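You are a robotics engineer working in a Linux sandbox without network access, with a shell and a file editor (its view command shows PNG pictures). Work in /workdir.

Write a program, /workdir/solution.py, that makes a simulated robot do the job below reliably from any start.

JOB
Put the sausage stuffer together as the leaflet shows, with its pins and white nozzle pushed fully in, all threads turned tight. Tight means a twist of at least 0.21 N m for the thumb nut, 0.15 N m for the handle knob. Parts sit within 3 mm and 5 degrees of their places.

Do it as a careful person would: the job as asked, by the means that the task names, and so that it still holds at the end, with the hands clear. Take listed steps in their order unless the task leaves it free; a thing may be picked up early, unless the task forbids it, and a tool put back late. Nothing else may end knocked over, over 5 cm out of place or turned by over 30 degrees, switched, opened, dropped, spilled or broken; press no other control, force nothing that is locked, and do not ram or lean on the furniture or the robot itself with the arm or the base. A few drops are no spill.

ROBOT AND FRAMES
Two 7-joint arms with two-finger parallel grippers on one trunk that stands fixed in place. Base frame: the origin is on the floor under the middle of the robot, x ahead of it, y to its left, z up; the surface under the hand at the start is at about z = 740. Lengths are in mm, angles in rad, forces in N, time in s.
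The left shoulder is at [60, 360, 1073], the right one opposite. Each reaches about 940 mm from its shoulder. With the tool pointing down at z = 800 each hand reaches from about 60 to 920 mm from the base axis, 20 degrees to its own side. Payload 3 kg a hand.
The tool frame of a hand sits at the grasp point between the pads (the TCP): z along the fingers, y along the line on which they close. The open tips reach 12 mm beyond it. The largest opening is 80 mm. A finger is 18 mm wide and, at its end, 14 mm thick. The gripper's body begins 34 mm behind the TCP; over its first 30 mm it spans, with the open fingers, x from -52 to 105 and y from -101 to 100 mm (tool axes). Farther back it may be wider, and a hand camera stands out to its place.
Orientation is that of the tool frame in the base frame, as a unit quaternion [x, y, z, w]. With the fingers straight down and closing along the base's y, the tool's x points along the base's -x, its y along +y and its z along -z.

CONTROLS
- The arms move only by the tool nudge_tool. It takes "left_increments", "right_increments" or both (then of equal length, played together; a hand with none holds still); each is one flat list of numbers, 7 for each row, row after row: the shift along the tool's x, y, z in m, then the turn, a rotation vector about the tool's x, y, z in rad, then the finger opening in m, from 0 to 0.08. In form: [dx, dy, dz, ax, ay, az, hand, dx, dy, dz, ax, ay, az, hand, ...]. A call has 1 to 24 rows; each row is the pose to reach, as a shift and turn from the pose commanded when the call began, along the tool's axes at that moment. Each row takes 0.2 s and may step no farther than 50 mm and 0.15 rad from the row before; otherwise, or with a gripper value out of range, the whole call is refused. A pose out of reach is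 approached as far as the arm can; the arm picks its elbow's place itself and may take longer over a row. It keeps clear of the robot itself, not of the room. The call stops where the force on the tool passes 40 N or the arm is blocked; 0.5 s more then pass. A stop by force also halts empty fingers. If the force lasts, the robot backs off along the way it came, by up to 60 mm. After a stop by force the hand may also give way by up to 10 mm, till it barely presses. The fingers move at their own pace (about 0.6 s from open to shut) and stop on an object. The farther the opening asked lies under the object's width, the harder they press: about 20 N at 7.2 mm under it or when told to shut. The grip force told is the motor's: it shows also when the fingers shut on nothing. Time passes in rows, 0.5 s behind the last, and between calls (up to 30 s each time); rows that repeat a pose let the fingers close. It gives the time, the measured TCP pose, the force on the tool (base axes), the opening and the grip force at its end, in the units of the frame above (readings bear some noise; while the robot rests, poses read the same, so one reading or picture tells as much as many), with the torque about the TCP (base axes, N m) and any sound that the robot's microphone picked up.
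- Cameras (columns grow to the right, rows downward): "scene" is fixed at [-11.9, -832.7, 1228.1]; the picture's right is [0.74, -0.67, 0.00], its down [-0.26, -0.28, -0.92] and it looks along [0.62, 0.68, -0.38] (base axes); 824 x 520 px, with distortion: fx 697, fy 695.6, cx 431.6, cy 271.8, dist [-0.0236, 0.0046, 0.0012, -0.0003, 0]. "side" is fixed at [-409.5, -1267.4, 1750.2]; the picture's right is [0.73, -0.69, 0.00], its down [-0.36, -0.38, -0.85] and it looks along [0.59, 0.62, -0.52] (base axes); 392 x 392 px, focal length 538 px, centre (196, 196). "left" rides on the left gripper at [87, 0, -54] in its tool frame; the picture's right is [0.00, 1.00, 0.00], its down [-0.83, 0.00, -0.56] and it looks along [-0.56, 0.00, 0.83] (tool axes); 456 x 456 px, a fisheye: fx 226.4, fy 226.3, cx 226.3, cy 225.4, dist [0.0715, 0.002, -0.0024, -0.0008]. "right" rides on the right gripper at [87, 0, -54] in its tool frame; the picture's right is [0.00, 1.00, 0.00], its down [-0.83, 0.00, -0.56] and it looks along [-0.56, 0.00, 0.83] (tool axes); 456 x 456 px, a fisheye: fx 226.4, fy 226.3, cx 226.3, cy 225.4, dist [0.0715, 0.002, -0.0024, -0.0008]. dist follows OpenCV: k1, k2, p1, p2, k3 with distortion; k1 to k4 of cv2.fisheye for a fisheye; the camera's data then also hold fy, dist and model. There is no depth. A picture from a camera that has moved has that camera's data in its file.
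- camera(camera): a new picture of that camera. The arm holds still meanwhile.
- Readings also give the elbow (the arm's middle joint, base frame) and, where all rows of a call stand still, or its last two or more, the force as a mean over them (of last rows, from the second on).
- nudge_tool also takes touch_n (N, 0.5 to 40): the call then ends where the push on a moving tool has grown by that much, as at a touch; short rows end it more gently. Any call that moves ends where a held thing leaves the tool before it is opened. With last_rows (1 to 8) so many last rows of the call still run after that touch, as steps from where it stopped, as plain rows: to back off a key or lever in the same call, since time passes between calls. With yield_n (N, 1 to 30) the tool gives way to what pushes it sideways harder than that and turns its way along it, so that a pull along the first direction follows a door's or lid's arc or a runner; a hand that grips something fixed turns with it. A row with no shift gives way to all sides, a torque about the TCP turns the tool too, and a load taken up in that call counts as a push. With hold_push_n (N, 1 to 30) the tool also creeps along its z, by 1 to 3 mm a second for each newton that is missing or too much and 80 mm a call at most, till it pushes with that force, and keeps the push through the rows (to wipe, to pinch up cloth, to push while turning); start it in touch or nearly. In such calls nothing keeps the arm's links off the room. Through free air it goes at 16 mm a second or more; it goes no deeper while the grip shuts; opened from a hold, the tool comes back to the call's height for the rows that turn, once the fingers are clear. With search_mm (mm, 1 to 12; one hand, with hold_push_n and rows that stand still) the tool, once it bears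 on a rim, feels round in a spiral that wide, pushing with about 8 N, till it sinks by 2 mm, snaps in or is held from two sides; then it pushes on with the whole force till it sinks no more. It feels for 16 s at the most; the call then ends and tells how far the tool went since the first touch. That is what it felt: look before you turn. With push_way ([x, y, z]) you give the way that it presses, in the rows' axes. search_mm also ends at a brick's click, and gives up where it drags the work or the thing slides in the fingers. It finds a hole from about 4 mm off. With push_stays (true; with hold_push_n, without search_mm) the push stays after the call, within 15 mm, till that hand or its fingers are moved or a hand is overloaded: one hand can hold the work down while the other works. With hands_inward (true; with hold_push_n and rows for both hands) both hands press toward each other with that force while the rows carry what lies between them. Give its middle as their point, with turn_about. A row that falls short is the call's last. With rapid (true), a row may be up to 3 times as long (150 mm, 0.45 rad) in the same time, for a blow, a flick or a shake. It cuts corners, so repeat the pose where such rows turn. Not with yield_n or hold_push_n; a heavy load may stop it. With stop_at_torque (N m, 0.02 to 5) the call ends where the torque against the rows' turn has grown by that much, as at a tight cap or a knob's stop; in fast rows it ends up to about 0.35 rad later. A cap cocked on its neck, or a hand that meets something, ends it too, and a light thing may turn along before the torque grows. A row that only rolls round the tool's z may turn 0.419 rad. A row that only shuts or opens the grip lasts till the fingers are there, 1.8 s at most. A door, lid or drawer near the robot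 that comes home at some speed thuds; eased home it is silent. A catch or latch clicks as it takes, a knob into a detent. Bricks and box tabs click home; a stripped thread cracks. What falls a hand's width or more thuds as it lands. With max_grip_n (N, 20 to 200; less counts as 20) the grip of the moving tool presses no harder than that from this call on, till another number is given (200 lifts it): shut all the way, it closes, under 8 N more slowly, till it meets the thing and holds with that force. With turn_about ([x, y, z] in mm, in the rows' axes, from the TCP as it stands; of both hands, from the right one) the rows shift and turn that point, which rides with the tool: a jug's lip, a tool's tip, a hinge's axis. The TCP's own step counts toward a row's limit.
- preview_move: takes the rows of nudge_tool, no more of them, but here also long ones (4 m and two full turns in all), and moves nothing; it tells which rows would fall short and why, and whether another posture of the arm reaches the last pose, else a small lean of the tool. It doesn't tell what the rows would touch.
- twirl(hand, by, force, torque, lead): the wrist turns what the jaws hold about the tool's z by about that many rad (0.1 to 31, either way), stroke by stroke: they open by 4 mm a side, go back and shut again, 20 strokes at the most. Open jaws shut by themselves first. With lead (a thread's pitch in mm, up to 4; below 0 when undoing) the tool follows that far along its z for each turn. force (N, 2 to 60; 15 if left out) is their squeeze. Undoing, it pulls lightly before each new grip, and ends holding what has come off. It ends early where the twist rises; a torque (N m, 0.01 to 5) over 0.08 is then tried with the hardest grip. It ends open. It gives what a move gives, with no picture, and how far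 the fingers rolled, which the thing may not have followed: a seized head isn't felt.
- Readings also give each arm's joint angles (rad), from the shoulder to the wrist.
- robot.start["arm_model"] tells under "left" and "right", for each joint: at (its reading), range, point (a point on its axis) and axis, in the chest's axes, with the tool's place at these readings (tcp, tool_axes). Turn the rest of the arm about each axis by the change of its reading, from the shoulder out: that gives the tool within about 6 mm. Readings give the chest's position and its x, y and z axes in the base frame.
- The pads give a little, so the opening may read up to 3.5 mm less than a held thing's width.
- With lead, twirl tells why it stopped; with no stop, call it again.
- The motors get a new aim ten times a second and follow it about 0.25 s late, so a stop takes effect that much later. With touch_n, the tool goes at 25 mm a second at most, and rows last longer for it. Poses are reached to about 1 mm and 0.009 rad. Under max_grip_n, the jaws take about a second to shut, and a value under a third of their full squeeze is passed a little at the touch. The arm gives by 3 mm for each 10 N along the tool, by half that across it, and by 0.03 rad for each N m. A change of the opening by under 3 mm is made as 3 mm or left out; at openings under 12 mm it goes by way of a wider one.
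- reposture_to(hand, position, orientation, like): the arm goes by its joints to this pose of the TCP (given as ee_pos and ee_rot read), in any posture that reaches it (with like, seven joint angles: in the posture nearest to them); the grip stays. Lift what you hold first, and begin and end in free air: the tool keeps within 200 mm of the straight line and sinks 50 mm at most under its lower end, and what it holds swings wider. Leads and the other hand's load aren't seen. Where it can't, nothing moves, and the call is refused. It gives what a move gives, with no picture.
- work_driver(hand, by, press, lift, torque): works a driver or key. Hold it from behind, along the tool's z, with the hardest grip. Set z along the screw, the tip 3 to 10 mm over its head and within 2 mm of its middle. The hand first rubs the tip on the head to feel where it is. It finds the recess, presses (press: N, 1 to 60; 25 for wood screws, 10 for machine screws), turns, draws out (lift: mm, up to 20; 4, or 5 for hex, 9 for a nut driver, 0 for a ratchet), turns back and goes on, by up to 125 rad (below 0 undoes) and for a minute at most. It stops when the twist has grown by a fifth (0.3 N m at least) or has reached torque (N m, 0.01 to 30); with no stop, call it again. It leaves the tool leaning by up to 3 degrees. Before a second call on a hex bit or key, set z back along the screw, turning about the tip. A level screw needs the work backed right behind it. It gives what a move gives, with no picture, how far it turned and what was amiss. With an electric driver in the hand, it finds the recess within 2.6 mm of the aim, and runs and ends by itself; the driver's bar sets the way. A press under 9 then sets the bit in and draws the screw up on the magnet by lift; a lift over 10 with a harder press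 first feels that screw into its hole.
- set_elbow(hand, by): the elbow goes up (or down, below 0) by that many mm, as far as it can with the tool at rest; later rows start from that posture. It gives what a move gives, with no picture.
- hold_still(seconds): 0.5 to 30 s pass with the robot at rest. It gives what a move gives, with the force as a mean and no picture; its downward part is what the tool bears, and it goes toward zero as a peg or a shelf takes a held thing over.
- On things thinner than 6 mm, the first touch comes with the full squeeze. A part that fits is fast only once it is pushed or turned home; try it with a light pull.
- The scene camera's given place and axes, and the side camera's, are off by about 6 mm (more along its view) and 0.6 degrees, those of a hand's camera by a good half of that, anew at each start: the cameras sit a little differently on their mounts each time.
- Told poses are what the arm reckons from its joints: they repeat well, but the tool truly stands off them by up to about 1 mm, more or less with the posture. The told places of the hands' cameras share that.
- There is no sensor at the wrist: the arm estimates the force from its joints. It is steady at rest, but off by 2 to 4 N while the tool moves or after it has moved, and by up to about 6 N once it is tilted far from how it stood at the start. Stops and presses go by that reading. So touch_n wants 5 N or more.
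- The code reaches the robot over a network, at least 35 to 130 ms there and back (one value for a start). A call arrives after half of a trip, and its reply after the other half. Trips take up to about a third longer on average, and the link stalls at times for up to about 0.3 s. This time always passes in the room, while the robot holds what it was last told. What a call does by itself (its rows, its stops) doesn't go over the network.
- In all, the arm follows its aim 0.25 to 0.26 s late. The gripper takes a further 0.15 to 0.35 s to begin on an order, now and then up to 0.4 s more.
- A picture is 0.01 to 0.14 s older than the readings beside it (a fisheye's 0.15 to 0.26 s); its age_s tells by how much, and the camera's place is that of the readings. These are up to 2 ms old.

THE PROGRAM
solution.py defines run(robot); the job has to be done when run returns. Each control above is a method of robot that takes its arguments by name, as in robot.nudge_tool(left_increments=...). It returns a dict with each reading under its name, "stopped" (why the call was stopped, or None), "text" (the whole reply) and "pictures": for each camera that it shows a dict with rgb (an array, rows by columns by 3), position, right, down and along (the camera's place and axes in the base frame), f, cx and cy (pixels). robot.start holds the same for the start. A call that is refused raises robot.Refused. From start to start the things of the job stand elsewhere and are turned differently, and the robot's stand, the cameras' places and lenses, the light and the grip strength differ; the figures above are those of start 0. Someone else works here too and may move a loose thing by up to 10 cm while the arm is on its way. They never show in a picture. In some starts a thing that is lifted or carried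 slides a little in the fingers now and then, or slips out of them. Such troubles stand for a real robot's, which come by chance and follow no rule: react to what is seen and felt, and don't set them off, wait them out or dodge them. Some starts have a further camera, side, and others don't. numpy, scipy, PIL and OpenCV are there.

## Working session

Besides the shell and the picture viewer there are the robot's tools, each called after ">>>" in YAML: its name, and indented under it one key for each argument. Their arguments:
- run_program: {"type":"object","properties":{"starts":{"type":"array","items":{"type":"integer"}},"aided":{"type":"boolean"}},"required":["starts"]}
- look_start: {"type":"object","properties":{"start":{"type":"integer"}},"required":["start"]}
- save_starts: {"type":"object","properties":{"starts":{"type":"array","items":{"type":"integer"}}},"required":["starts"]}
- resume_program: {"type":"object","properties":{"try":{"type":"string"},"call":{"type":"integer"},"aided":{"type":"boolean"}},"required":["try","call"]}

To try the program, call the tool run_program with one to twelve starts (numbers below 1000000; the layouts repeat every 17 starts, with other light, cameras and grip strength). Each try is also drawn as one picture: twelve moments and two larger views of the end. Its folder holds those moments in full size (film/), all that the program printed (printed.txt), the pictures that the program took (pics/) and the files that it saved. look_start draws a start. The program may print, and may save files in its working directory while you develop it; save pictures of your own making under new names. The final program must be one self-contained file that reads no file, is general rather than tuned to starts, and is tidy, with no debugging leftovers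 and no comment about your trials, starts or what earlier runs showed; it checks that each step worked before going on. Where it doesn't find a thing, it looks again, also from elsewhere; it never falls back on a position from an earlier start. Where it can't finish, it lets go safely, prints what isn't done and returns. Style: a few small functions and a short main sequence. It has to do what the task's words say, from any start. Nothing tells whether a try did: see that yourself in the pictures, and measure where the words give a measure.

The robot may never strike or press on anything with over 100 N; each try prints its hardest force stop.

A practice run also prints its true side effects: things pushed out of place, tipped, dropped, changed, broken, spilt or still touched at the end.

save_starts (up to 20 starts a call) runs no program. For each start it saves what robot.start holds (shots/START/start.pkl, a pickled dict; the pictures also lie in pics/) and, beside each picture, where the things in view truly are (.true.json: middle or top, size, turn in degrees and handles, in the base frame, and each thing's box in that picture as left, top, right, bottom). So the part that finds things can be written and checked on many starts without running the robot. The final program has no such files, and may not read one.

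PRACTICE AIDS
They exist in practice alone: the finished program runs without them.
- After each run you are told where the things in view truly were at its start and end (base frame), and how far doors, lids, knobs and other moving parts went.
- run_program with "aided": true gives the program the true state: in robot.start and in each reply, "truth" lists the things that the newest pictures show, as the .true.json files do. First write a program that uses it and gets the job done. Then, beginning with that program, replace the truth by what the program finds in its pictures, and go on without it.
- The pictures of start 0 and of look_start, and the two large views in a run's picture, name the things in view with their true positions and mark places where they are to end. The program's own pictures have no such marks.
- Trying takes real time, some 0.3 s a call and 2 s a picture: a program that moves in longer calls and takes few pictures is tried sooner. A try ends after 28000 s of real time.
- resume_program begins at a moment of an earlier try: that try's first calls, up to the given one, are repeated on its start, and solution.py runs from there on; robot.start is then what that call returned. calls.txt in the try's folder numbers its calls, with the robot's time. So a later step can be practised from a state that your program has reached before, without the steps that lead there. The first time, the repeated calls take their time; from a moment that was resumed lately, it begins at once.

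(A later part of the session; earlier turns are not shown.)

>>> run_program:
  starts: [99,100,101,102,103,104,105,106,107,108,109,114]

```text
start 99: the program ran to its end; ended at 1822 s after 872 calls; force stops 0; side effects: none; picture: runs/074_start99/film.png
truly, at the start (base frame, mm): stuffer base middle [771.0, -207.0, 768.0], turned 5.0 degrees; column middle [793.0, 223.0, 834.0], turned -52.0 degrees; lock pin middle [498.0, -203.0, 748.0], turned 157.0 degrees; column middle [827.0, 180.0, 834.0], turned -52.0 degrees; lock pin middle [589.0, -279.0, 748.0], turned -86.0 degrees; stuffer barrel middle [763.0, -384.0, 797.0], turned 78.0 degrees; wide nozzle middle [767.0, 143.0, 770.0], turned -34.0 degrees; plunger middle [723.0, -604.0, 850.0], turned -39.0 degrees; barrel cover middle [583.0, -405.0, 754.0], turned -27.0 degrees; cross bar middle [607.0, 132.0, 746.0], turned -107.0 degrees; plunger handle middle [719.0, 20.0, 748.0], turned 0.0 degrees; narrow nozzle middle [859.0, 138.0, 827.0], turned -52.0 degrees; thumb nut middle [596.0, -84.0, 751.0], turned 16.0 degrees; thumb nut middle [520.0, -22.0, 751.0], turned -2.0 degrees; handle knob middle [741.0, -490.0, 752.0], turned -10.0 degrees; parts holder middle [794.0, 161.0, 767.0], turned -52.0 degrees
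truly, at the end (base frame, mm): stuffer base middle [738.0, -207.0, 768.0], turned 5.0 degrees; column middle [650.0, -210.0, 844.0], turned 4.0 degrees; lock pin middle [826.0, -207.0, 780.0], turned 5.0 degrees; column middle [825.0, -196.0, 844.0], turned -176.0 degrees; lock pin middle [651.0, -221.0, 780.0], turned 5.0 degrees; stuffer barrel middle [739.0, -217.0, 813.0], turned 6.0 degrees; wide nozzle middle [747.0, -306.0, 777.0], turned 19.0 degrees; plunger middle [738.0, -203.0, 870.0], turned -12.0 degrees; barrel cover middle [738.0, -203.0, 878.0], turned -37.0 degrees; cross bar middle [738.0, -203.0, 912.0], turned 5.0 degrees; plunger handle middle [737.0, -203.0, 958.0], turned 4.0 degrees; narrow nozzle middle [799.0, -147.0, 813.0], turned -146.0 degrees; thumb nut middle [650.0, -210.0, 929.0], turned -30.0 degrees; thumb nut middle [825.0, -196.0, 929.0], turned -53.0 degrees; handle knob middle [738.0, -203.0, 978.0], turned -29.0 degrees
The stuffer is put together.

start 100: the program ran to its end; ended at 1808 s after 846 calls; force stops 0; side effects: none; picture: runs/074_start100/film.png
truly, at the start (base frame, mm): stuffer base middle [713.0, -54.0, 768.0], turned -105.0 degrees; column middle [770.0, 275.0, 834.0], turned -95.0 degrees; lock pin middle [472.0, 87.0, 748.0], turned 5.0 degrees; column middle [765.0, 220.0, 834.0], turned -95.0 degrees; lock pin middle [491.0, -75.0, 748.0], turned -17.0 degrees; stuffer barrel middle [703.0, -301.0, 797.0], turned -92.0 degrees; wide nozzle middle [696.0, 234.0, 770.0], turned -77.0 degrees; plunger middle [624.0, -425.0, 850.0], turned 64.0 degrees; barrel cover middle [520.0, -263.0, 754.0], turned 22.0 degrees; cross bar middle [589.0, 235.0, 746.0], turned -103.0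 degrees; plunger handle middle [500.0, 265.0, 748.0], turned -75.0 degrees; narrow nozzle middle [760.0, 167.0, 827.0], turned -95.0 degrees; thumb nut middle [482.0, -144.0, 751.0], turned 41.0 degrees; thumb nut middle [491.0, -10.0, 751.0], turned 80.0 degrees; handle knob middle [809.0, -396.0, 752.0], turned 97.0 degrees; parts holder middle [728.0, 229.0, 767.0], turned -95.0 degrees
truly, at the end (base frame, mm): stuffer base middle [713.0, -54.0, 768.0], turned -105.0 degrees; column middle [695.0, -140.0, 844.0], turned -106.0 degrees; lock pin middle [729.0, 33.0, 780.0], turned -105.0 degrees; column middle [740.0, 30.0, 844.0], turned -106.0 degrees; lock pin middle [684.0, -138.0, 780.0], turned -105.0 degrees; stuffer barrel middle [704.0, -52.0, 813.0], turned -104.0 degrees; wide nozzle middle [617.0, -30.0, 777.0], turned -91.0 degrees; plunger middle [718.0, -54.0, 870.0], turned 16.0 degrees; barrel cover middle [718.0, -55.0, 878.0], turned 113.0 degrees; cross bar middle [718.0, -55.0, 912.0], turned 76.0 degrees; plunger handle middle [719.0, -55.0, 958.0], turned -104.0 degrees; narrow nozzle middle [749.0, -132.0, 813.0], turned -180.0 degrees; thumb nut middle [740.0, 30.0, 929.0], turned 32.0 degrees; thumb nut middle [695.0, -140.0, 929.0], turned 31.0 degrees; handle knob middle [718.0, -54.0, 978.0], turned 44.0 degrees
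Setback: the left arm stopped: it cannot get there
Setback: the handle is no longer where it was
The stuffer is put together.

start 101: the program ran to its end; ended at 1969 s after 936 calls; force stops 0; side effects: none; picture: runs/074_start101/film.png
truly, at the start (base frame, mm): stuffer base middle [641.0, -36.0, 768.0], turned -91.0 degrees; column middle [620.0, 245.0, 834.0], turned -95.0 degrees; lock pin middle [531.0, -205.0, 748.0], turned 172.0 degrees; column middle [616.0, 190.0, 834.0], turned -95.0 degrees; lock pin middle [659.0, -223.0, 748.0], turned -116.0 degrees; stuffer barrel middle [746.0, -371.0, 797.0], turned -173.0 degrees; wide nozzle middle [547.0, 203.0, 770.0], turned -76.0 degrees; plunger middle [464.0, -474.0, 850.0], turned -43.0 degrees; barrel cover middle [476.0, -19.0, 754.0], turned 178.0 degrees; cross bar middle [718.0, 263.0, 746.0], turned 94.0 degrees; plunger handle middle [445.0, 218.0, 748.0], turned 180.0 degrees; narrow nozzle middle [611.0, 138.0, 827.0], turned -95.0 degrees; thumb nut middle [592.0, -260.0, 751.0], turned -159.0 degrees; thumb nut middle [449.0, 145.0, 751.0], turned 111.0 degrees; handle knob middle [455.0, -146.0, 752.0], turned 165.0 degrees; parts holder middle [579.0, 198.0, 767.0], turned -95.0 degrees
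truly, at the end (base frame, mm): stuffer base middle [641.0, -36.0, 768.0], turned -91.0 degrees; column middle [644.0, -124.0, 844.0], turned -91.0 degrees; lock pin middle [635.0, 52.0, 780.0], turned -91.0 degrees; column middle [646.0, 52.0, 844.0], turned -91.0 degrees; lock pin middle [633.0, -123.0, 780.0], turned -91.0 degrees; stuffer barrel middle [631.0, -35.0, 813.0], turned -90.0 degrees; wide nozzle middle [542.0, -36.0, 778.0], turned 86.0 degrees; plunger middle [646.0, -35.0, 870.0], turned -32.0 degrees; barrel cover middle [646.0, -35.0, 878.0], turned 161.0 degrees; cross bar middle [646.0, -36.0, 912.0], turned 89.0 degrees; plunger handle middle [646.0, -35.0, 958.0], turned 89.0 degrees; narrow nozzle middle [694.0, -103.0, 813.0], turned -126.0 degrees; thumb nut middle [647.0, 52.0, 929.0], turned -137.0 degrees; thumb nut middle [645.0, -123.0, 929.0], turned 117.0 degrees; handle knob middle [646.0, -35.0, 978.0], turned 147.0 degrees
Setback: the barrel is no longer where it was
Setback: the right arm stopped: stopped in row 15 (right hand): the held thing left the tool; the commanded pose is now the measured one
Setback: the right arm stopped: stopped in row 6 (right hand): the held thing left the tool; the commanded pose is now the measured one
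The stuffer is put together.

start 102: the program ran to its end; ended at 2413 s after 1181 calls; force stops 0; side effects: none; picture: runs/074_start102/film.png
truly, at the start (base frame, mm): stuffer base middle [636.0, -150.0, 768.0], turned -90.0 degrees; column middle [728.0, 148.0, 834.0], turned -109.0 degrees; lock pin middle [516.0, -224.0, 748.0], turned -177.0 degrees; column middle [710.0, 96.0, 834.0], turned -109.0 degrees; lock pin middle [435.0, -8.0, 748.0], turned 150.0 degrees; stuffer barrel middle [634.0, -367.0, 797.0], turned 118.0 degrees; wide nozzle middle [646.0, 126.0, 770.0], turned -91.0 degrees; plunger middle [551.0, -572.0, 850.0], turned -177.0 degrees; barrel cover middle [476.0, -403.0, 754.0], turned -132.0 degrees; cross bar middle [583.0, 258.0, 746.0], turned 7.0 degrees; plunger handle middle [465.0, 115.0, 748.0], turned 150.0 degrees; narrow nozzle middle [692.0, 46.0, 827.0], turned -109.0 degrees; thumb nut middle [497.0, -21.0, 751.0], turned -103.0 degrees; thumb nut middle [759.0, -83.0, 751.0], turned -55.0 degrees; handle knob middle [473.0, -93.0, 752.0], turned 7.0 degrees; parts holder middle [676.0, 113.0, 767.0], turned -109.0 degrees
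truly, at the end (base frame, mm): stuffer base middle [636.0, -150.0, 768.0], turned -90.0 degrees; column middle [640.0, -238.0, 844.0], turned -91.0 degrees; lock pin middle [629.0, -62.0, 780.0], turned -90.0 degrees; column middle [640.0, -62.0, 844.0], turned -90.0 degrees; lock pin middle [629.0, -238.0, 780.0], turned -90.0 degrees; stuffer barrel middle [626.0, -150.0, 813.0], turned -90.0 degrees; wide nozzle middle [537.0, -150.0, 778.0], turned 87.0 degrees; plunger middle [641.0, -149.0, 870.0], turned -170.0 degrees; barrel cover middle [641.0, -149.0, 878.0], turned -27.0 degrees; cross bar middle [640.0, -150.0, 912.0], turned -90.0 degrees; plunger handle middle [642.0, -149.0, 958.0], turned 89.0 degrees; narrow nozzle middle [690.0, -217.0, 813.0], turned -150.0 degrees; thumb nut middle [641.0, -62.0, 929.0], turned -76.0 degrees; thumb nut middle [641.0, -238.0, 929.0], turned -86.0 degrees; handle knob middle [641.0, -149.0, 978.0], turned -73.0 degrees
Setback: the right arm stopped: stopped in row 20 (right hand): the held thing left the tool; the commanded pose is now the measured one
Setback: the barrel is not in the hand
Setback: the pin is no longer where it was
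Setback: the right arm stopped: stopped in row 5 (right hand): the held thing left the tool; the commanded pose is now the measured one
Setback: the nut does not go in
The stuffer is put together.

start 103: the program ran to its end; ended at 1728 s after 810 calls; force stops 0; side effects: none; picture: runs/074_start103/film.png
truly, at the start (base frame, mm): stuffer base middle [672.0, -140.0, 768.0], turned -88.0 degrees; column middle [717.0, 186.0, 834.0], turned -62.0 degrees; lock pin middle [783.0, -255.0, 748.0], turned -177.0 degrees; column middle [742.0, 137.0, 834.0], turned -62.0 degrees; lock pin middle [520.0, -208.0, 748.0], turned -161.0 degrees; stuffer barrel middle [785.0, -389.0, 797.0], turned 152.0 degrees; wide nozzle middle [677.0, 112.0, 770.0], turned -44.0 degrees; plunger middle [774.0, -552.0, 850.0], turned -82.0 degrees; barrel cover middle [625.0, -469.0, 754.0], turned -129.0 degrees; cross bar middle [580.0, 130.0, 746.0], turned -90.0 degrees; plunger handle middle [511.0, 185.0, 748.0], turned -112.0 degrees; narrow nozzle middle [767.0, 90.0, 827.0], turned -62.0 degrees; thumb nut middle [469.0, 60.0, 751.0], turned 55.0 degrees; thumb nut middle [550.0, -277.0, 751.0], turned 175.0 degrees; handle knob middle [483.0, -311.0, 752.0], turned 136.0 degrees; parts holder middle [707.0, 125.0, 767.0], turned -62.0 degrees
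truly, at the end (base frame, mm): stuffer base middle [652.0, -141.0, 768.0], turned -88.0 degrees; column middle [659.0, -229.0, 844.0], turned -89.0 degrees; lock pin middle [642.0, -53.0, 780.0], turned -89.0 degrees; column middle [653.0, -54.0, 844.0], turned -89.0 degrees; lock pin middle [647.0, -230.0, 780.0], turned -87.0 degrees; stuffer barrel middle [642.0, -142.0, 813.0], turned -89.0 degrees; wide nozzle middle [553.0, -144.0, 778.0], turned 87.0 degrees; plunger middle [657.0, -141.0, 870.0], turned -96.0 degrees; barrel cover middle [657.0, -141.0, 878.0], turned -69.0 degrees; cross bar middle [656.0, -141.0, 912.0], turned -88.0 degrees; plunger handle middle [657.0, -141.0, 958.0], turned -88.0 degrees; narrow nozzle middle [708.0, -206.0, 813.0], turned -104.0 degrees; thumb nut middle [654.0, -54.0, 929.0], turned 53.0 degrees; thumb nut middle [659.0, -229.0, 929.0], turned -175.0 degrees; handle knob middle [657.0, -141.0, 978.0], turned 139.0 degrees
The stuffer is put together.

start 104: the program ran to its end; ended at 3533 s after 1673 calls; force stops 1, the hardest at 40 N; side effects: none; picture: runs/074_start104/film.png
truly, at the start (base frame, mm): stuffer base middle [626.0, -168.0, 768.0], turned 125.0 degrees; column middle [715.0, 171.0, 834.0], turned -126.0 degrees; lock pin middle [436.0, -143.0, 748.0], turned 122.0 degrees; column middle [683.0, 126.0, 834.0], turned -126.0 degrees; lock pin middle [443.0, -287.0, 748.0], turned -96.0 degrees; stuffer barrel middle [468.0, -535.0, 797.0], turned 155.0 degrees; wide nozzle middle [631.0, 173.0, 770.0], turned -108.0 degrees; plunger middle [645.0, -419.0, 850.0], turned -77.0 degrees; barrel cover middle [429.0, -363.0, 754.0], turned -90.0 degrees; cross bar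 middle [454.0, 139.0, 746.0], turned -77.0 degrees; plunger handle middle [375.0, 102.0, 748.0], turned -99.0 degrees; narrow nozzle middle [652.0, 83.0, 827.0], turned -126.0 degrees; thumb nut middle [394.0, -16.0, 751.0], turned 4.0 degrees; thumb nut middle [376.0, -245.0, 751.0], turned 106.0 degrees; handle knob middle [631.0, -605.0, 752.0], turned 139.0 degrees; parts holder middle [656.0, 152.0, 767.0], turned -126.0 degrees
truly, at the end (base frame, mm): stuffer base middle [529.0, -122.0, 768.0], turned 124.0 degrees; column middle [576.0, -197.0, 844.0], turned -57.0 degrees; lock pin middle [585.0, -191.0, 780.0], turned 124.0 degrees; column middle [476.0, -52.0, 844.0], turned 123.0 degrees; lock pin middle [486.0, -46.0, 780.0], turned 123.0 degrees; stuffer barrel middle [537.0, -117.0, 813.0], turned 125.0 degrees; wide nozzle middle [611.0, -66.0, 777.0], turned -67.0 degrees; plunger middle [526.0, -125.0, 870.0], turned -85.0 degrees; barrel cover middle [525.0, -125.0, 878.0], turned -56.0 degrees; cross bar middle [526.0, -125.0, 912.0], turned -56.0 degrees; plunger handle middle [525.0, -125.0, 958.0], turned -55.0 degrees; narrow nozzle middle [447.0, -99.0, 813.0], turned -130.0 degrees; thumb nut middle [576.0, -197.0, 929.0], turned 147.0 degrees; thumb nut middle [476.0, -52.0, 929.0], turned 153.0 degrees; handle knob middle [526.0, -125.0, 978.0], turned 161.0 degrees
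Setback: the right arm stopped: stopped in row 10 (right hand): the held thing left the tool; the commanded pose is now the measured one
Setback: the fingers came down on something at the plunger
Setback: the plunger is no longer where it was
Setback: cannot find the plunger
Setback: the right arm stopped: it cannot get there
Setback: the nut is no longer where it was
Setback: the left arm stopped: stopped in row 5 (left hand): the arm was blocked (forearm on something outside); the commanded pose is now the measured one
The stuffer is put together.

start 105: the program ran to its end; ended at 1901 s after 882 calls; force stops 0; side effects: none; picture: runs/074_start105/film.png
truly, at the start (base frame, mm): stuffer base middle [679.0, -23.0, 768.0], turned -175.0 degrees; column middle [767.0, 331.0, 834.0], turned -86.0 degrees; lock pin middle [660.0, 144.0, 748.0], turned -111.0 degrees; column middle [770.0, 277.0, 834.0], turned -86.0 degrees; lock pin middle [508.0, -87.0, 748.0], turned -176.0 degrees; stuffer barrel middle [734.0, -260.0, 797.0], turned 140.0 degrees; wide nozzle middle [700.0, 279.0, 770.0], turned -68.0 degrees; plunger middle [633.0, -487.0, 850.0], turned -130.0 degrees; barrel cover middle [569.0, -200.0, 754.0], turned 64.0 degrees; cross bar middle [560.0, 303.0, 746.0], turned 105.0 degrees; plunger handle middle [462.0, 80.0, 748.0], turned -110.0 degrees; narrow nozzle middle [774.0, 224.0, 827.0], turned -86.0 degrees; thumb nut middle [418.0, -334.0, 751.0], turned -104.0 degrees; thumb nut middle [505.0, -312.0, 751.0], turned 120.0 degrees; handle knob middle [473.0, -255.0, 752.0], turned -11.0 degrees; parts holder middle [733.0, 279.0, 767.0], turned -86.0 degrees
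truly, at the end (base frame, mm): stuffer base middle [655.0, -25.0, 768.0], turned -175.0 degrees; column middle [568.0, -37.0, 844.0], turned -176.0 degrees; lock pin middle [567.0, -25.0, 780.0], turned -174.0 degrees; column middle [743.0, -22.0, 844.0], turned -176.0 degrees; lock pin middle [743.0, -11.0, 780.0], turned -176.0 degrees; stuffer barrel middle [655.0, -16.0, 813.0], turned -176.0 degrees; wide nozzle middle [649.0, 73.0, 778.0], turned -89.0 degrees; plunger middle [656.0, -30.0, 870.0], turned -91.0 degrees; barrel cover middle [656.0, -30.0, 878.0], turned -171.0 degrees; cross bar middle [655.0, -30.0, 912.0], turned 5.0 degrees; plunger handle middle [656.0, -29.0, 958.0], turned -176.0 degrees; narrow nozzle middle [594.0, -84.0, 813.0], turned -115.0 degrees; thumb nut middle [568.0, -37.0, 929.0], turned -58.0 degrees; thumb nut middle [743.0, -22.0, 929.0], turned 49.0 degrees; handle knob middle [656.0, -30.0, 978.0], turned -55.0 degrees
Setback: the nut is no longer where it was
The stuffer is put together.

start 106: the program ran to its end; ended at 1904 s after 854 calls; force stops 0; side effects: none; picture: runs/074_start106/film.png
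truly, at the start (base frame, mm): stuffer base middle [552.0, -14.0, 768.0], turned -171.0 degrees; column middle [686.0, 276.0, 834.0], turned -102.0 degrees; lock pin middle [431.0, 132.0, 748.0], turned -62.0 degrees; column middle [675.0, 222.0, 834.0], turned -102.0 degrees; lock pin middle [580.0, 116.0, 748.0], turned 85.0 degrees; stuffer barrel middle [575.0, -247.0, 797.0], turned 8.0 degrees; wide nozzle middle [608.0, 244.0, 770.0], turned -83.0 degrees; plunger middle [667.0, -421.0, 850.0], turned -65.0 degrees; barrel cover middle [430.0, -297.0, 754.0], turned 171.0 degrees; cross bar middle [521.0, 269.0, 746.0], turned 87.0 degrees; plunger handle middle [430.0, 225.0, 748.0], turned 43.0 degrees; narrow nozzle middle [664.0, 170.0, 827.0], turned -102.0 degrees; thumb nut middle [419.0, -196.0, 751.0], turned -114.0 degrees; thumb nut middle [359.0, -189.0, 751.0], turned -90.0 degrees; handle knob middle [579.0, -421.0, 752.0], turned 156.0 degrees; leaflet middle [857.0, -119.0, 873.0], turned -98.0 degrees
truly, at the end (base frame, mm): stuffer base middle [552.0, -14.0, 768.0], turned -171.0 degrees; column middle [465.0, -32.0, 844.0], turned -172.0 degrees; lock pin middle [638.0, 8.0, 780.0], turned -173.0 degrees; column middle [639.0, -4.0, 844.0], turned 8.0 degrees; lock pin middle [464.0, -20.0, 780.0], turned -173.0 degrees; stuffer barrel middle [550.0, -4.0, 813.0], turned -171.0 degrees; wide nozzle middle [537.0, 84.0, 778.0], turned -55.0 degrees; plunger middle [553.0, -19.0, 870.0], turned -72.0 degrees; barrel cover middle [553.0, -18.0, 878.0], turned -91.0 degrees; cross bar middle [552.0, -18.0, 912.0], turned -171.0 degrees; plunger handle middle [553.0, -19.0, 958.0], turned -171.0 degrees; narrow nozzle middle [495.0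, -77.0, 813.0], turned -125.0 degrees; thumb nut middle [466.0, -32.0, 929.0], turned -160.0 degrees; thumb nut middle [639.0, -4.0, 929.0], turned 61.0 degrees; handle knob middle [553.0, -19.0, 978.0], turned 85.0 degrees
Setback: the right arm stopped: stopped in row 5 (right hand): the held thing left the tool; the commanded pose is now the measured one
The stuffer is put together.

start 107: the program ran to its end; ended at 1810 s after 866 calls; force stops 0; side effects: none; picture: runs/074_start107/film.png
truly, at the start (base frame, mm): stuffer base middle [739.0, -25.0, 768.0], turned -96.0 degrees; column middle [752.0, 325.0, 834.0], turned -73.0 degrees; lock pin middle [619.0, -256.0, 748.0], turned 59.0 degrees; column middle [769.0, 272.0, 834.0], turned -73.0 degrees; lock pin middle [589.0, 370.0, 748.0], turned -88.0 degrees; stuffer barrel middle [751.0, -321.0, 797.0], turned 15.0 degrees; wide nozzle middle [700.0, 258.0, 770.0], turned -54.0 degrees; plunger middle [883.0, -371.0, 850.0], turned -69.0 degrees; barrel cover middle [613.0, -517.0, 754.0], turned -8.0 degrees; cross bar middle [873.0, 230.0, 746.0], turned -91.0 degrees; plunger handle middle [590.0, 71.0, 748.0], turned 114.0 degrees; narrow nozzle middle [784.0, 221.0, 827.0], turned -73.0 degrees; thumb nut middle [556.0, -60.0, 751.0], turned -6.0 degrees; thumb nut middle [556.0, -195.0, 751.0], turned -147.0 degrees; handle knob middle [539.0, -398.0, 752.0], turned -82.0 degrees; parts holder middle [731.0, 266.0, 767.0], turned -73.0 degrees
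truly, at the end (base frame, mm): stuffer base middle [709.0, -28.0, 768.0], turned -97.0 degrees; column middle [703.0, -116.0, 844.0], turned -97.0 degrees; lock pin middle [691.0, -115.0, 780.0], turned -95.0 degrees; column middle [723.0, 59.0, 844.0], turned -97.0 degrees; lock pin middle [712.0, 60.0, 780.0], turned -97.0 degrees; stuffer barrel middle [699.0, -27.0, 813.0], turned -97.0 degrees; wide nozzle middle [611.0, -16.0, 778.0], turned 57.0 degrees; plunger middle [714.0, -29.0, 870.0], turned -139.0 degrees; barrel cover middle [714.0, -29.0, 878.0], turned 91.0 degrees; cross bar middle [714.0, -29.0, 912.0], turned 84.0 degrees; plunger handle middle [714.0, -29.0, 958.0], turned 84.0 degrees; narrow nozzle middle [755.0, -100.0, 813.0], turned 172.0 degrees; thumb nut middle [723.0, 59.0, 929.0], turned 23.0 degrees; thumb nut middle [703.0, -116.0, 929.0], turned -117.0 degrees; handle knob middle [714.0, -29.0, 978.0], turned -112.0 degrees
The stuffer is put together.

start 108: the program ran to its end; ended at 2289 s after 1117 calls; force stops 0; side effects: none; picture: runs/074_start108/film.png
truly, at the start (base frame, mm): stuffer base middle [709.0, -76.0, 768.0], turned -86.0 degrees; column middle [828.0, 232.0, 834.0], turned -93.0 degrees; lock pin middle [565.0, -221.0, 748.0], turned 70.0 degrees; column middle [825.0, 178.0, 834.0], turned -93.0 degrees; lock pin middle [853.0, -191.0, 748.0], turned -97.0 degrees; stuffer barrel middle [819.0, -367.0, 797.0], turned -77.0 degrees; wide nozzle middle [756.0, 189.0, 770.0], turned -75.0 degrees; plunger middle [508.0, -426.0, 850.0], turned 13.0 degrees; barrel cover middle [684.0, -336.0, 754.0], turned 177.0 degrees; cross bar middle [635.0, 224.0, 746.0], turned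 -83.0 degrees; plunger handle middle [540.0, 177.0, 748.0], turned -33.0 degrees; narrow nozzle middle [823.0, 125.0, 827.0], turned -93.0 degrees; thumb nut middle [545.0, -31.0, 751.0], turned -103.0 degrees; thumb nut middle [654.0, -244.0, 751.0], turned -101.0 degrees; handle knob middle [849.0, -458.0, 752.0], turned -121.0 degrees; parts holder middle [788.0, 185.0, 767.0], turned -93.0 degrees
truly, at the end (base frame, mm): stuffer base middle [683.0, -79.0, 768.0], turned -86.0 degrees; column middle [682.0, 9.0, 844.0], turned 93.0 degrees; lock pin middle [681.0, -167.0, 780.0], turned -86.0 degrees; column middle [693.0, -166.0, 844.0], turned -86.0 degrees; lock pin middle [670.0, 9.0, 780.0], turned -87.0 degrees; stuffer barrel middle [674.0, -79.0, 813.0], turned -87.0 degrees; wide nozzle middle [584.0, -84.0, 777.0], turned 80.0 degrees; plunger middle [689.0, -78.0, 870.0], turned 30.0 degrees; barrel cover middle [689.0, -78.0, 878.0], turned 77.0 degrees; cross bar middle [688.0, -78.0, 912.0], turned -86.0 degrees; plunger handle middle [689.0, -77.0, 958.0], turned -87.0 degrees; narrow nozzle middle [741.0, -141.0, 813.0], turned 171.0 degrees; thumb nut middle [693.0, -166.0, 929.0], turned -97.0 degrees; thumb nut middle [682.0, 9.0, 929.0], turned -115.0 degrees; handle knob middle [689.0, -78.0, 978.0], turned -52.0 degrees
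Setback: the pin is no longer where it was
Setback: the right arm stopped: stopped in row 4 (right hand): the held thing left the tool; the commanded pose is now the measured one
Setback: the right arm stopped: stopped in row 4 (right hand): the held thing left the tool; the commanded pose is now the measured one
The stuffer is put together.

start 109: the program ran to its end; ended at 1907 s after 883 calls; force stops 0; side effects: none; picture: runs/074_start109/film.png
truly, at the start (base frame, mm): stuffer base middle [740.0, -74.0, 768.0], turned 106.0 degrees; column middle [785.0, 253.0, 834.0], turned -102.0 degrees; lock pin middle [578.0, -41.0, 748.0], turned -101.0 degrees; column middle [773.0, 199.0, 834.0], turned -102.0 degrees; lock pin middle [478.0, 44.0, 748.0], turned -176.0 degrees; stuffer barrel middle [624.0, -341.0, 797.0], turned -18.0 degrees; wide nozzle middle [706.0, 221.0, 770.0], turned -83.0 degrees; plunger middle [800.0, -375.0, 850.0], turned 97.0 degrees; barrel cover middle [589.0, -487.0, 754.0], turned -77.0 degrees; cross bar middle [578.0, 241.0, 746.0], turned 87.0 degrees; plunger handle middle [486.0, 279.0, 748.0], turned 10.0 degrees; narrow nozzle middle [762.0, 148.0, 827.0], turned -102.0 degrees; thumb nut middle [814.0, -249.0, 751.0], turned 81.0 degrees; thumb nut middle [600.0, -229.0, 751.0], turned 104.0 degrees; handle knob middle [489.0, -159.0, 752.0], turned -158.0 degrees; parts holder middle [738.0, 212.0, 767.0], turned -102.0 degrees
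truly, at the end (base frame, mm): stuffer base middle [624.0, -79.0, 768.0], turned 102.0 degrees; column middle [601.0, 7.0, 844.0], turned -79.0 degrees; lock pin middle [650.0, -163.0, 780.0], turned 102.0 degrees; column middle [639.0, -165.0, 844.0], turned -79.0 degrees; lock pin middle [612.0, 9.0, 780.0], turned 102.0 degrees; stuffer barrel middle [634.0, -76.0, 813.0], turned 102.0 degrees; wide nozzle middle [721.0, -56.0, 777.0], turned -86.0 degrees; plunger middle [620.0, -79.0, 870.0], turned 36.0 degrees; barrel cover middle [620.0, -79.0, 878.0], turned 71.0 degrees; cross bar middle [620.0, -80.0, 912.0], turned 102.0 degrees; plunger handle middle [619.0, -79.0, 958.0], turned -76.0 degrees; narrow nozzle middle [557.0, -26.0, 813.0], turned -107.0 degrees; thumb nut middle [601.0, 7.0, 929.0], turned 103.0 degrees; thumb nut middle [639.0, -165.0, 929.0], turned -99.0 degrees; handle knob middle [620.0, -79.0, 978.0], turned 143.0 degrees
Setback: the pin is no longer where it was
The stuffer is put together.

start 114: the program ran to its end; ended at 1508 s after 744 calls; force stops 0; side effects: none; picture: runs/074_start114/film.png
truly, at the start (base frame, mm): stuffer base middle [701.0, -156.0, 768.0], turned -90.0 degrees; column middle [711.0, 137.0, 834.0], turned -83.0 degrees; lock pin middle [476.0, -256.0, 748.0], turned -109.0 degrees; column middle [718.0, 82.0, 834.0], turned -83.0 degrees; lock pin middle [465.0, -4.0, 748.0], turned -72.0 degrees; stuffer barrel middle [708.0, -432.0, 797.0], turned 109.0 degrees; wide nozzle middle [648.0, 81.0, 770.0], turned -65.0 degrees; plunger middle [705.0, -595.0, 850.0], turned -30.0 degrees; barrel cover middle [524.0, -376.0, 754.0], turned -81.0 degrees; cross bar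 middle [514.0, 139.0, 746.0], turned -126.0 degrees; plunger handle middle [652.0, 261.0, 748.0], turned -76.0 degrees; narrow nozzle middle [724.0, 30.0, 827.0], turned -83.0 degrees; thumb nut middle [518.0, -99.0, 751.0], turned -80.0 degrees; thumb nut middle [534.0, -187.0, 751.0], turned -88.0 degrees; handle knob middle [429.0, -364.0, 752.0], turned -108.0 degrees; parts holder middle [680.0, 83.0, 767.0], turned -83.0 degrees
truly, at the end (base frame, mm): stuffer base middle [702.0, -176.0, 768.0], turned -91.0 degrees; column middle [708.0, -88.0, 844.0], turned -91.0 degrees; lock pin middle [476.0, -256.0, 748.0], turned -109.0 degrees; column middle [811.0, -197.0, 747.0], turned -164.0 degrees; lock pin middle [465.0, -4.0, 748.0], turned -72.0 degrees; stuffer barrel middle [708.0, -432.0, 797.0], turned 109.0 degrees; wide nozzle middle [648.0, 81.0, 770.0], turned -65.0 degrees; plunger middle [705.0, -595.0, 850.0], turned -30.0 degrees; barrel cover middle [524.0, -376.0, 754.0], turned -81.0 degrees; cross bar middle [514.0, 139.0, 746.0], turned -126.0 degrees; plunger handle middle [652.0, 261.0, 748.0], turned -76.0 degrees; narrow nozzle middle [755.0, -243.0, 813.0], turned -120.0 degrees; thumb nut middle [518.0, -99.0, 751.0], turned -80.0 degrees; thumb nut middle [446.0, 251.0, 751.0], turned -45.0 degrees; handle knob middle [429.0, -364.0, 752.0], turned -108.0 degrees
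Setback: the right arm stopped: stopped in row 19 (right hand): the held thing left the tool; the commanded pose is now the measured one
Setback: no way to bring the column to its place
Setback: no way to bring the column to its place
Setback: no way to bring the column to its place
Setback: no way to bring the column to its place
Setback: no way to bring the column to its place
Setback: no way to bring the column to its place
Setback: no way to bring the column to its place
Setback: no way to bring the column to its place
Setback: no way to bring the column to its place
Setback: no way to bring the column to its place
Setback: no way to bring the column to its place
Setback: no way to bring the column to its place
Setback: no way to bring the column to its place
Setback: no way to bring the column to its place
Setback: no way to bring the column to its place
Not done: column, pin, pin, barrel, white nozzle, plunger, cover, bar, nut, nut, handle, knob
```

```bash
cd /workdir; cp -r src src_074; ls runs/074_start114/film
```

```text
00_0s.png
01_63s.png
02_99s.png
03_165s.png
04_232s.png
05_327s.png
06_468s.png
07_674s.png
08_909s.png
09_1124s.png
10_1338s.png
11_1508s.png
```

View /workdir/runs/074_start114/film.png

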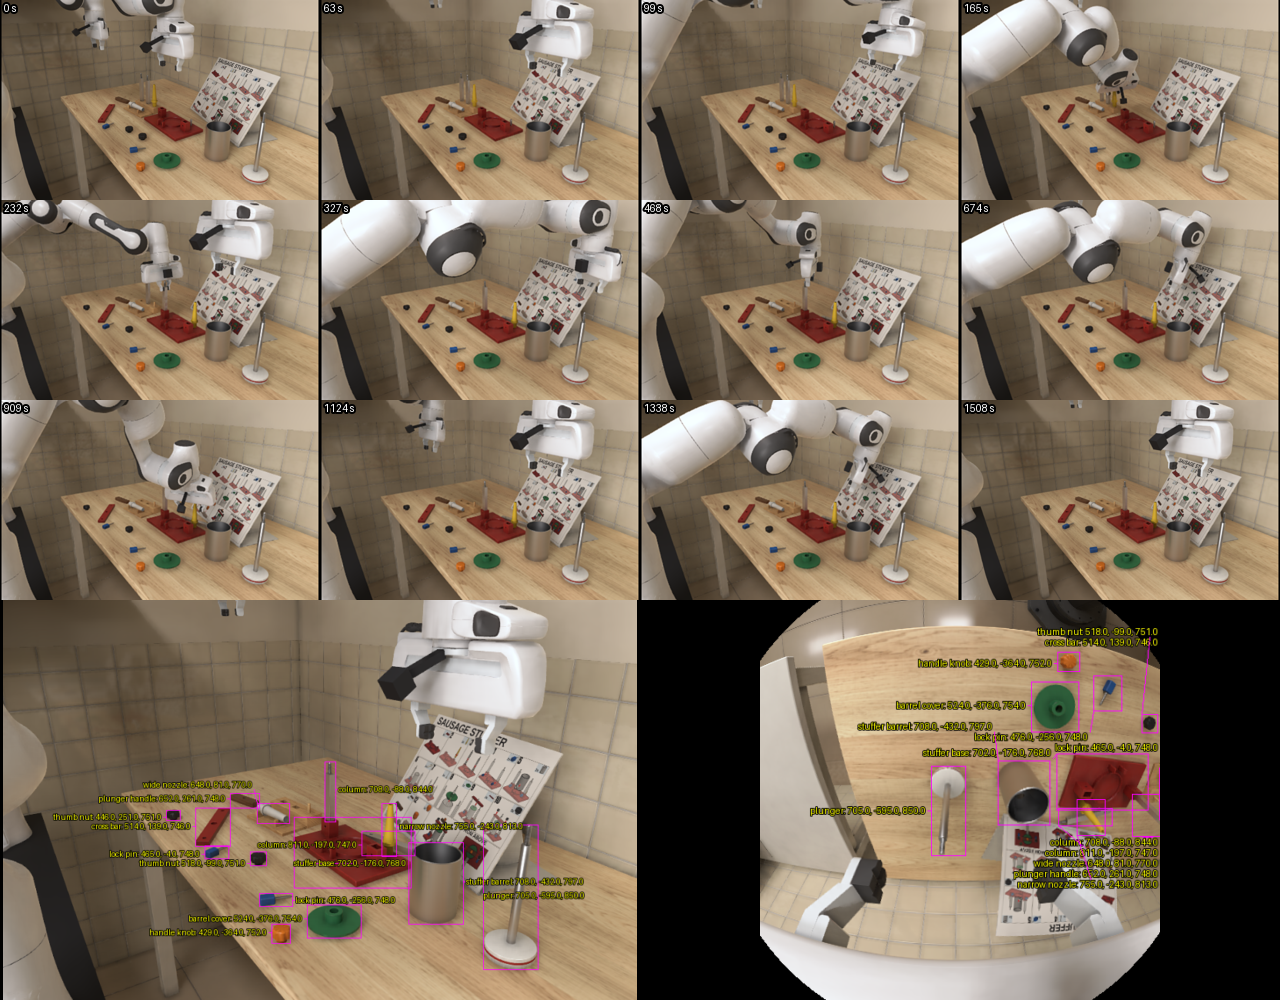

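View /workdir/runs/074_start104/film.png

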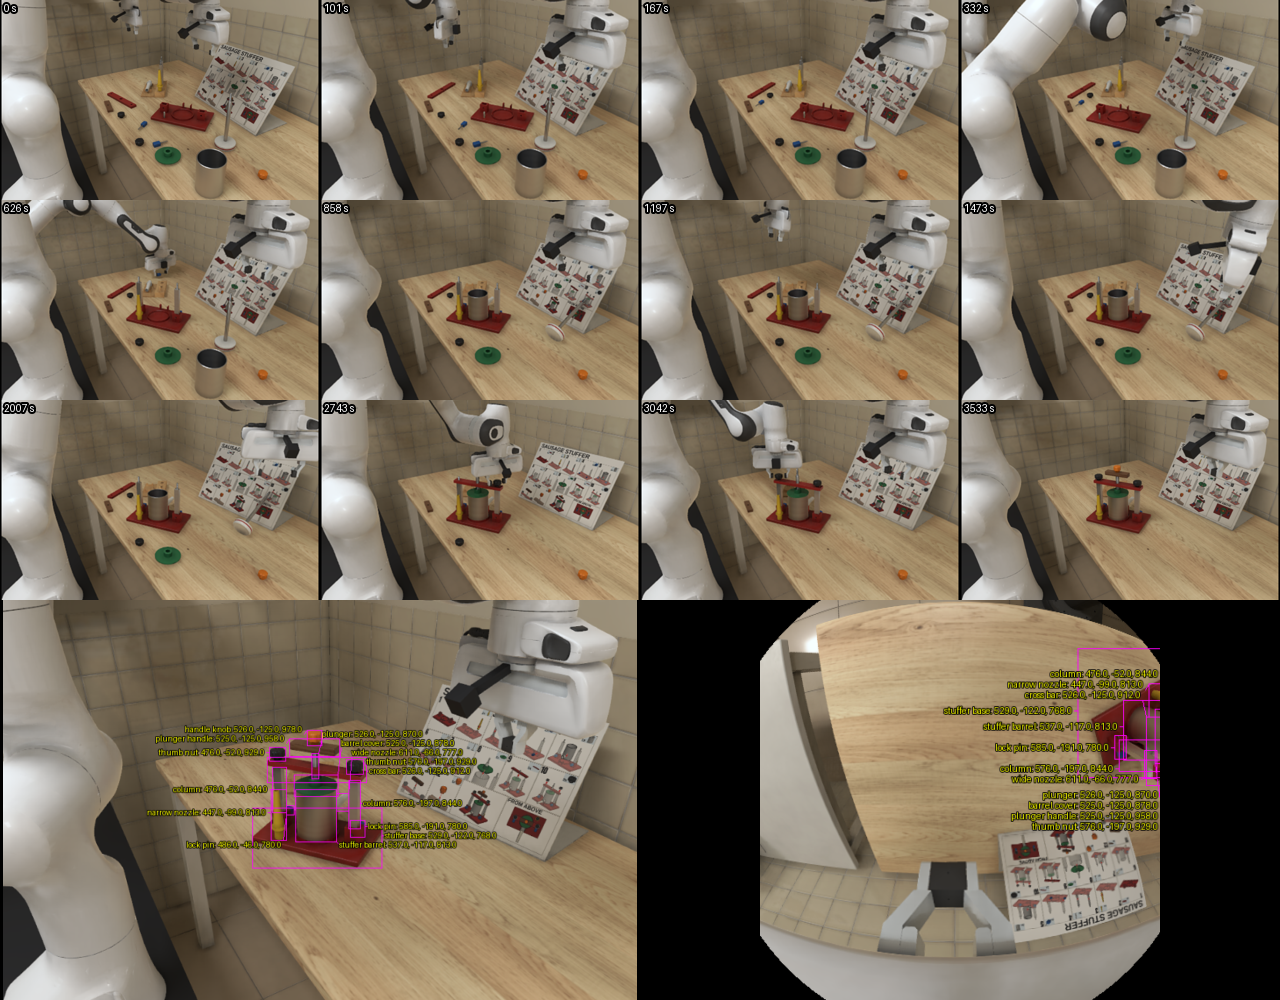

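```bash
cd /workdir && cmp solution.py clean_074.py && echo same_as_tested && python -m py_compile solution.py && echo compiles && wc -l solution.py && echo '--- imports' && grep -nE '^(import|from) ' solution.py && echo '--- file access / aids / leftovers' && grep -nE 'open\(|pickle|np\.load|np\.save|imwrite|imread|truth|TODO|DEBUG|debug|trial|start [0-9]+|time\.sleep' solution.py; echo '--- prints'; grep -n 'print(' solution.py; echo '--- tail'; tail -70 solution.py
```

```text
same_as_tested
compiles
2075 solution.py
--- imports
2:import collections
3:import copy
4:import functools
5:import itertools
7:import cv2
8:import numpy as np
9:from scipy.spatial.transform import Rotation
--- file access / aids / leftovers
1213:def is_open(bench, seat):
1404:        if (not shift.any() or dragging(fixed)) and all(is_open(later, seat) for seat, later in stages(fixed, path[-1])):
1438:    if not is_open(bench, seat):
1440:        return put_aside(bench, in_the_way(bench, place, lambda fewer: is_open(fewer, seat)), [middle, place])
--- prints
2065:        print("Setback:", trouble)
2072:        print("The stuffer is put together.")
2075:        print("Not done:", ", ".join(seat.kind for seat in bench.undone()) or "the last push of the pins and the white nozzle")
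--- tail
            arm.unwind()


# ---------------------------------------------------------------- the job

def carry_out(work, bench, plan, *arguments):
    """Where the work fails, later plans keep away from this one's pose if they can."""
    plan.arm.mishaps.append(plan.tool)
    result = work(bench, plan, *arguments)
    plan.arm.mishaps.pop()
    return result


def make(bench, move):
    if isinstance(move, Drag):
        carry_out(shove, bench, move)
    elif isinstance(move, Haul):
        carry_out(haul_along, bench, move.pick, move)
    elif carry_out(take, bench, move.pick, move.part):
        if move.seat:
            carry_out(install, bench, move.put, move.part, move.seat)
        else:
            carry_out(put_down, bench, move.put, move.part, rest_of(move.part.kind, move.pick.place) == 0)


def fill(bench, seat):
    """Does one step of the leaflet, with whatever has to be moved for it first."""
    for _ in range(12):
        if bench.seated(seat):
            break
        make(bench, next_move(bench, seat))
    else:
        raise Trouble("no way to bring the %s to its place" % seat.kind)
    if seat.short > 5:
        (tighten if seat.torque else push_home)(bench, seat)
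    part = bench.seated(seat)
    part.place[2, 3], part.done = seat.place[2, 3], True
    bench.doubtful.discard(part)


def assemble(bench):
    let_go(bench)
    survey(bench)
    for seat in bench.undone():
        fill(bench, seat)
    for seat in SEATS:
        hold = seat.kind == "pin" and poke(bench, seat)
        if hold:
            carry_out(press_home, bench, hold, seat)
        elif seat.kind == "white nozzle":
            push_home(bench, seat)
    let_go(bench)


def attempt(work, *arguments):
    try:
        work(*arguments)
        return True
    except Exception as trouble:
        print("Setback:", trouble)
        return False


def run(robot):
    bench = Bench(robot)
    if any(attempt(assemble, bench) for _ in range(16) if bench.vain_searches < 4):
        print("The stuffer is put together.")
    else:
        attempt(let_go, bench)
        print("Not done:", ", ".join(seat.kind for seat in bench.undone()) or "the last push of the pins and the white nozzle")
```

```bash
cd /workdir && ls -d */ | head -50; for d in $(find . -maxdepth 3 -type d -name '074_start*' | sort); do echo "== $d"; cat $d/printed.txt | cut -c1-220 | head -20; done
```

```text
__pycache__/
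pics/
runs/
shots/
src/
src_073/
src_074/
start0/
states/
v/
== ./runs/074_start100
Setback: the left arm stopped: it cannot get there
Setback: the handle is no longer where it was
The stuffer is put together.
== ./runs/074_start101
Setback: the barrel is no longer where it was
Setback: the right arm stopped: stopped in row 15 (right hand): the held thing left the tool; the commanded pose is now the measured one
Setback: the right arm stopped: stopped in row 6 (right hand): the held thing left the tool; the commanded pose is now the measured one
The stuffer is put together.
== ./runs/074_start102
Setback: the right arm stopped: stopped in row 20 (right hand): the held thing left the tool; the commanded pose is now the measured one
Setback: the barrel is not in the hand
Setback: the pin is no longer where it was
Setback: the right arm stopped: stopped in row 5 (right hand): the held thing left the tool; the commanded pose is now the measured one
Setback: the nut does not go in
The stuffer is put together.
== ./runs/074_start103
The stuffer is put together.
== ./runs/074_start104
Setback: the right arm stopped: stopped in row 10 (right hand): the held thing left the tool; the commanded pose is now the measured one
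Setback: the fingers came down on something at the plunger
Setback: the plunger is no longer where it was
Setback: cannot find the plunger
Setback: the right arm stopped: it cannot get there
Setback: the nut is no longer where it was
Setback: the left arm stopped: stopped in row 5 (left hand): the arm was blocked (forearm on something outside); the commanded pose is now the measured one
The stuffer is put together.
== ./runs/074_start105
Setback: the nut is no longer where it was
The stuffer is put together.
== ./runs/074_start106
Setback: the right arm stopped: stopped in row 5 (right hand): the held thing left the tool; the commanded pose is now the measured one
The stuffer is put together.
== ./runs/074_start107
The stuffer is put together.
== ./runs/074_start108
Setback: the pin is no longer where it was
Setback: the right arm stopped: stopped in row 4 (right hand): the held thing left the tool; the commanded pose is now the measured one
Setback: the right arm stopped: stopped in row 4 (right hand): the held thing left the tool; the commanded pose is now the measured one
The stuffer is put together.
== ./runs/074_start109
Setback: the pin is no longer where it was
The stuffer is put together.
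== ./runs/074_start114
Setback: the right arm stopped: stopped in row 19 (right hand): the held thing left the tool; the commanded pose is now the measured one
Setback: no way to bring the column to its place
Setback: no way to bring the column to its place
Setback: no way to bring the column to its place
Setback: no way to bring the column to its place
Setback: no way to bring the column to its place
Setback: no way to bring the column to its place
Setback: no way to bring the column to its place
Setback: no way to bring the column to its place
Setback: no way to bring the column to its place
Setback: no way to bring the column to its place
Setback: no way to bring the column to its place
Setback: no way to bring the column to its place
Setback: no way to bring the column to its place
Setback: no way to bring the column to its place
Setback: no way to bring the column to its place
Not done: column, pin, pin, barrel, white nozzle, plunger, cover, bar, nut, nut, handle, knob
== ./runs/074_start99
The stuffer is put together.
```

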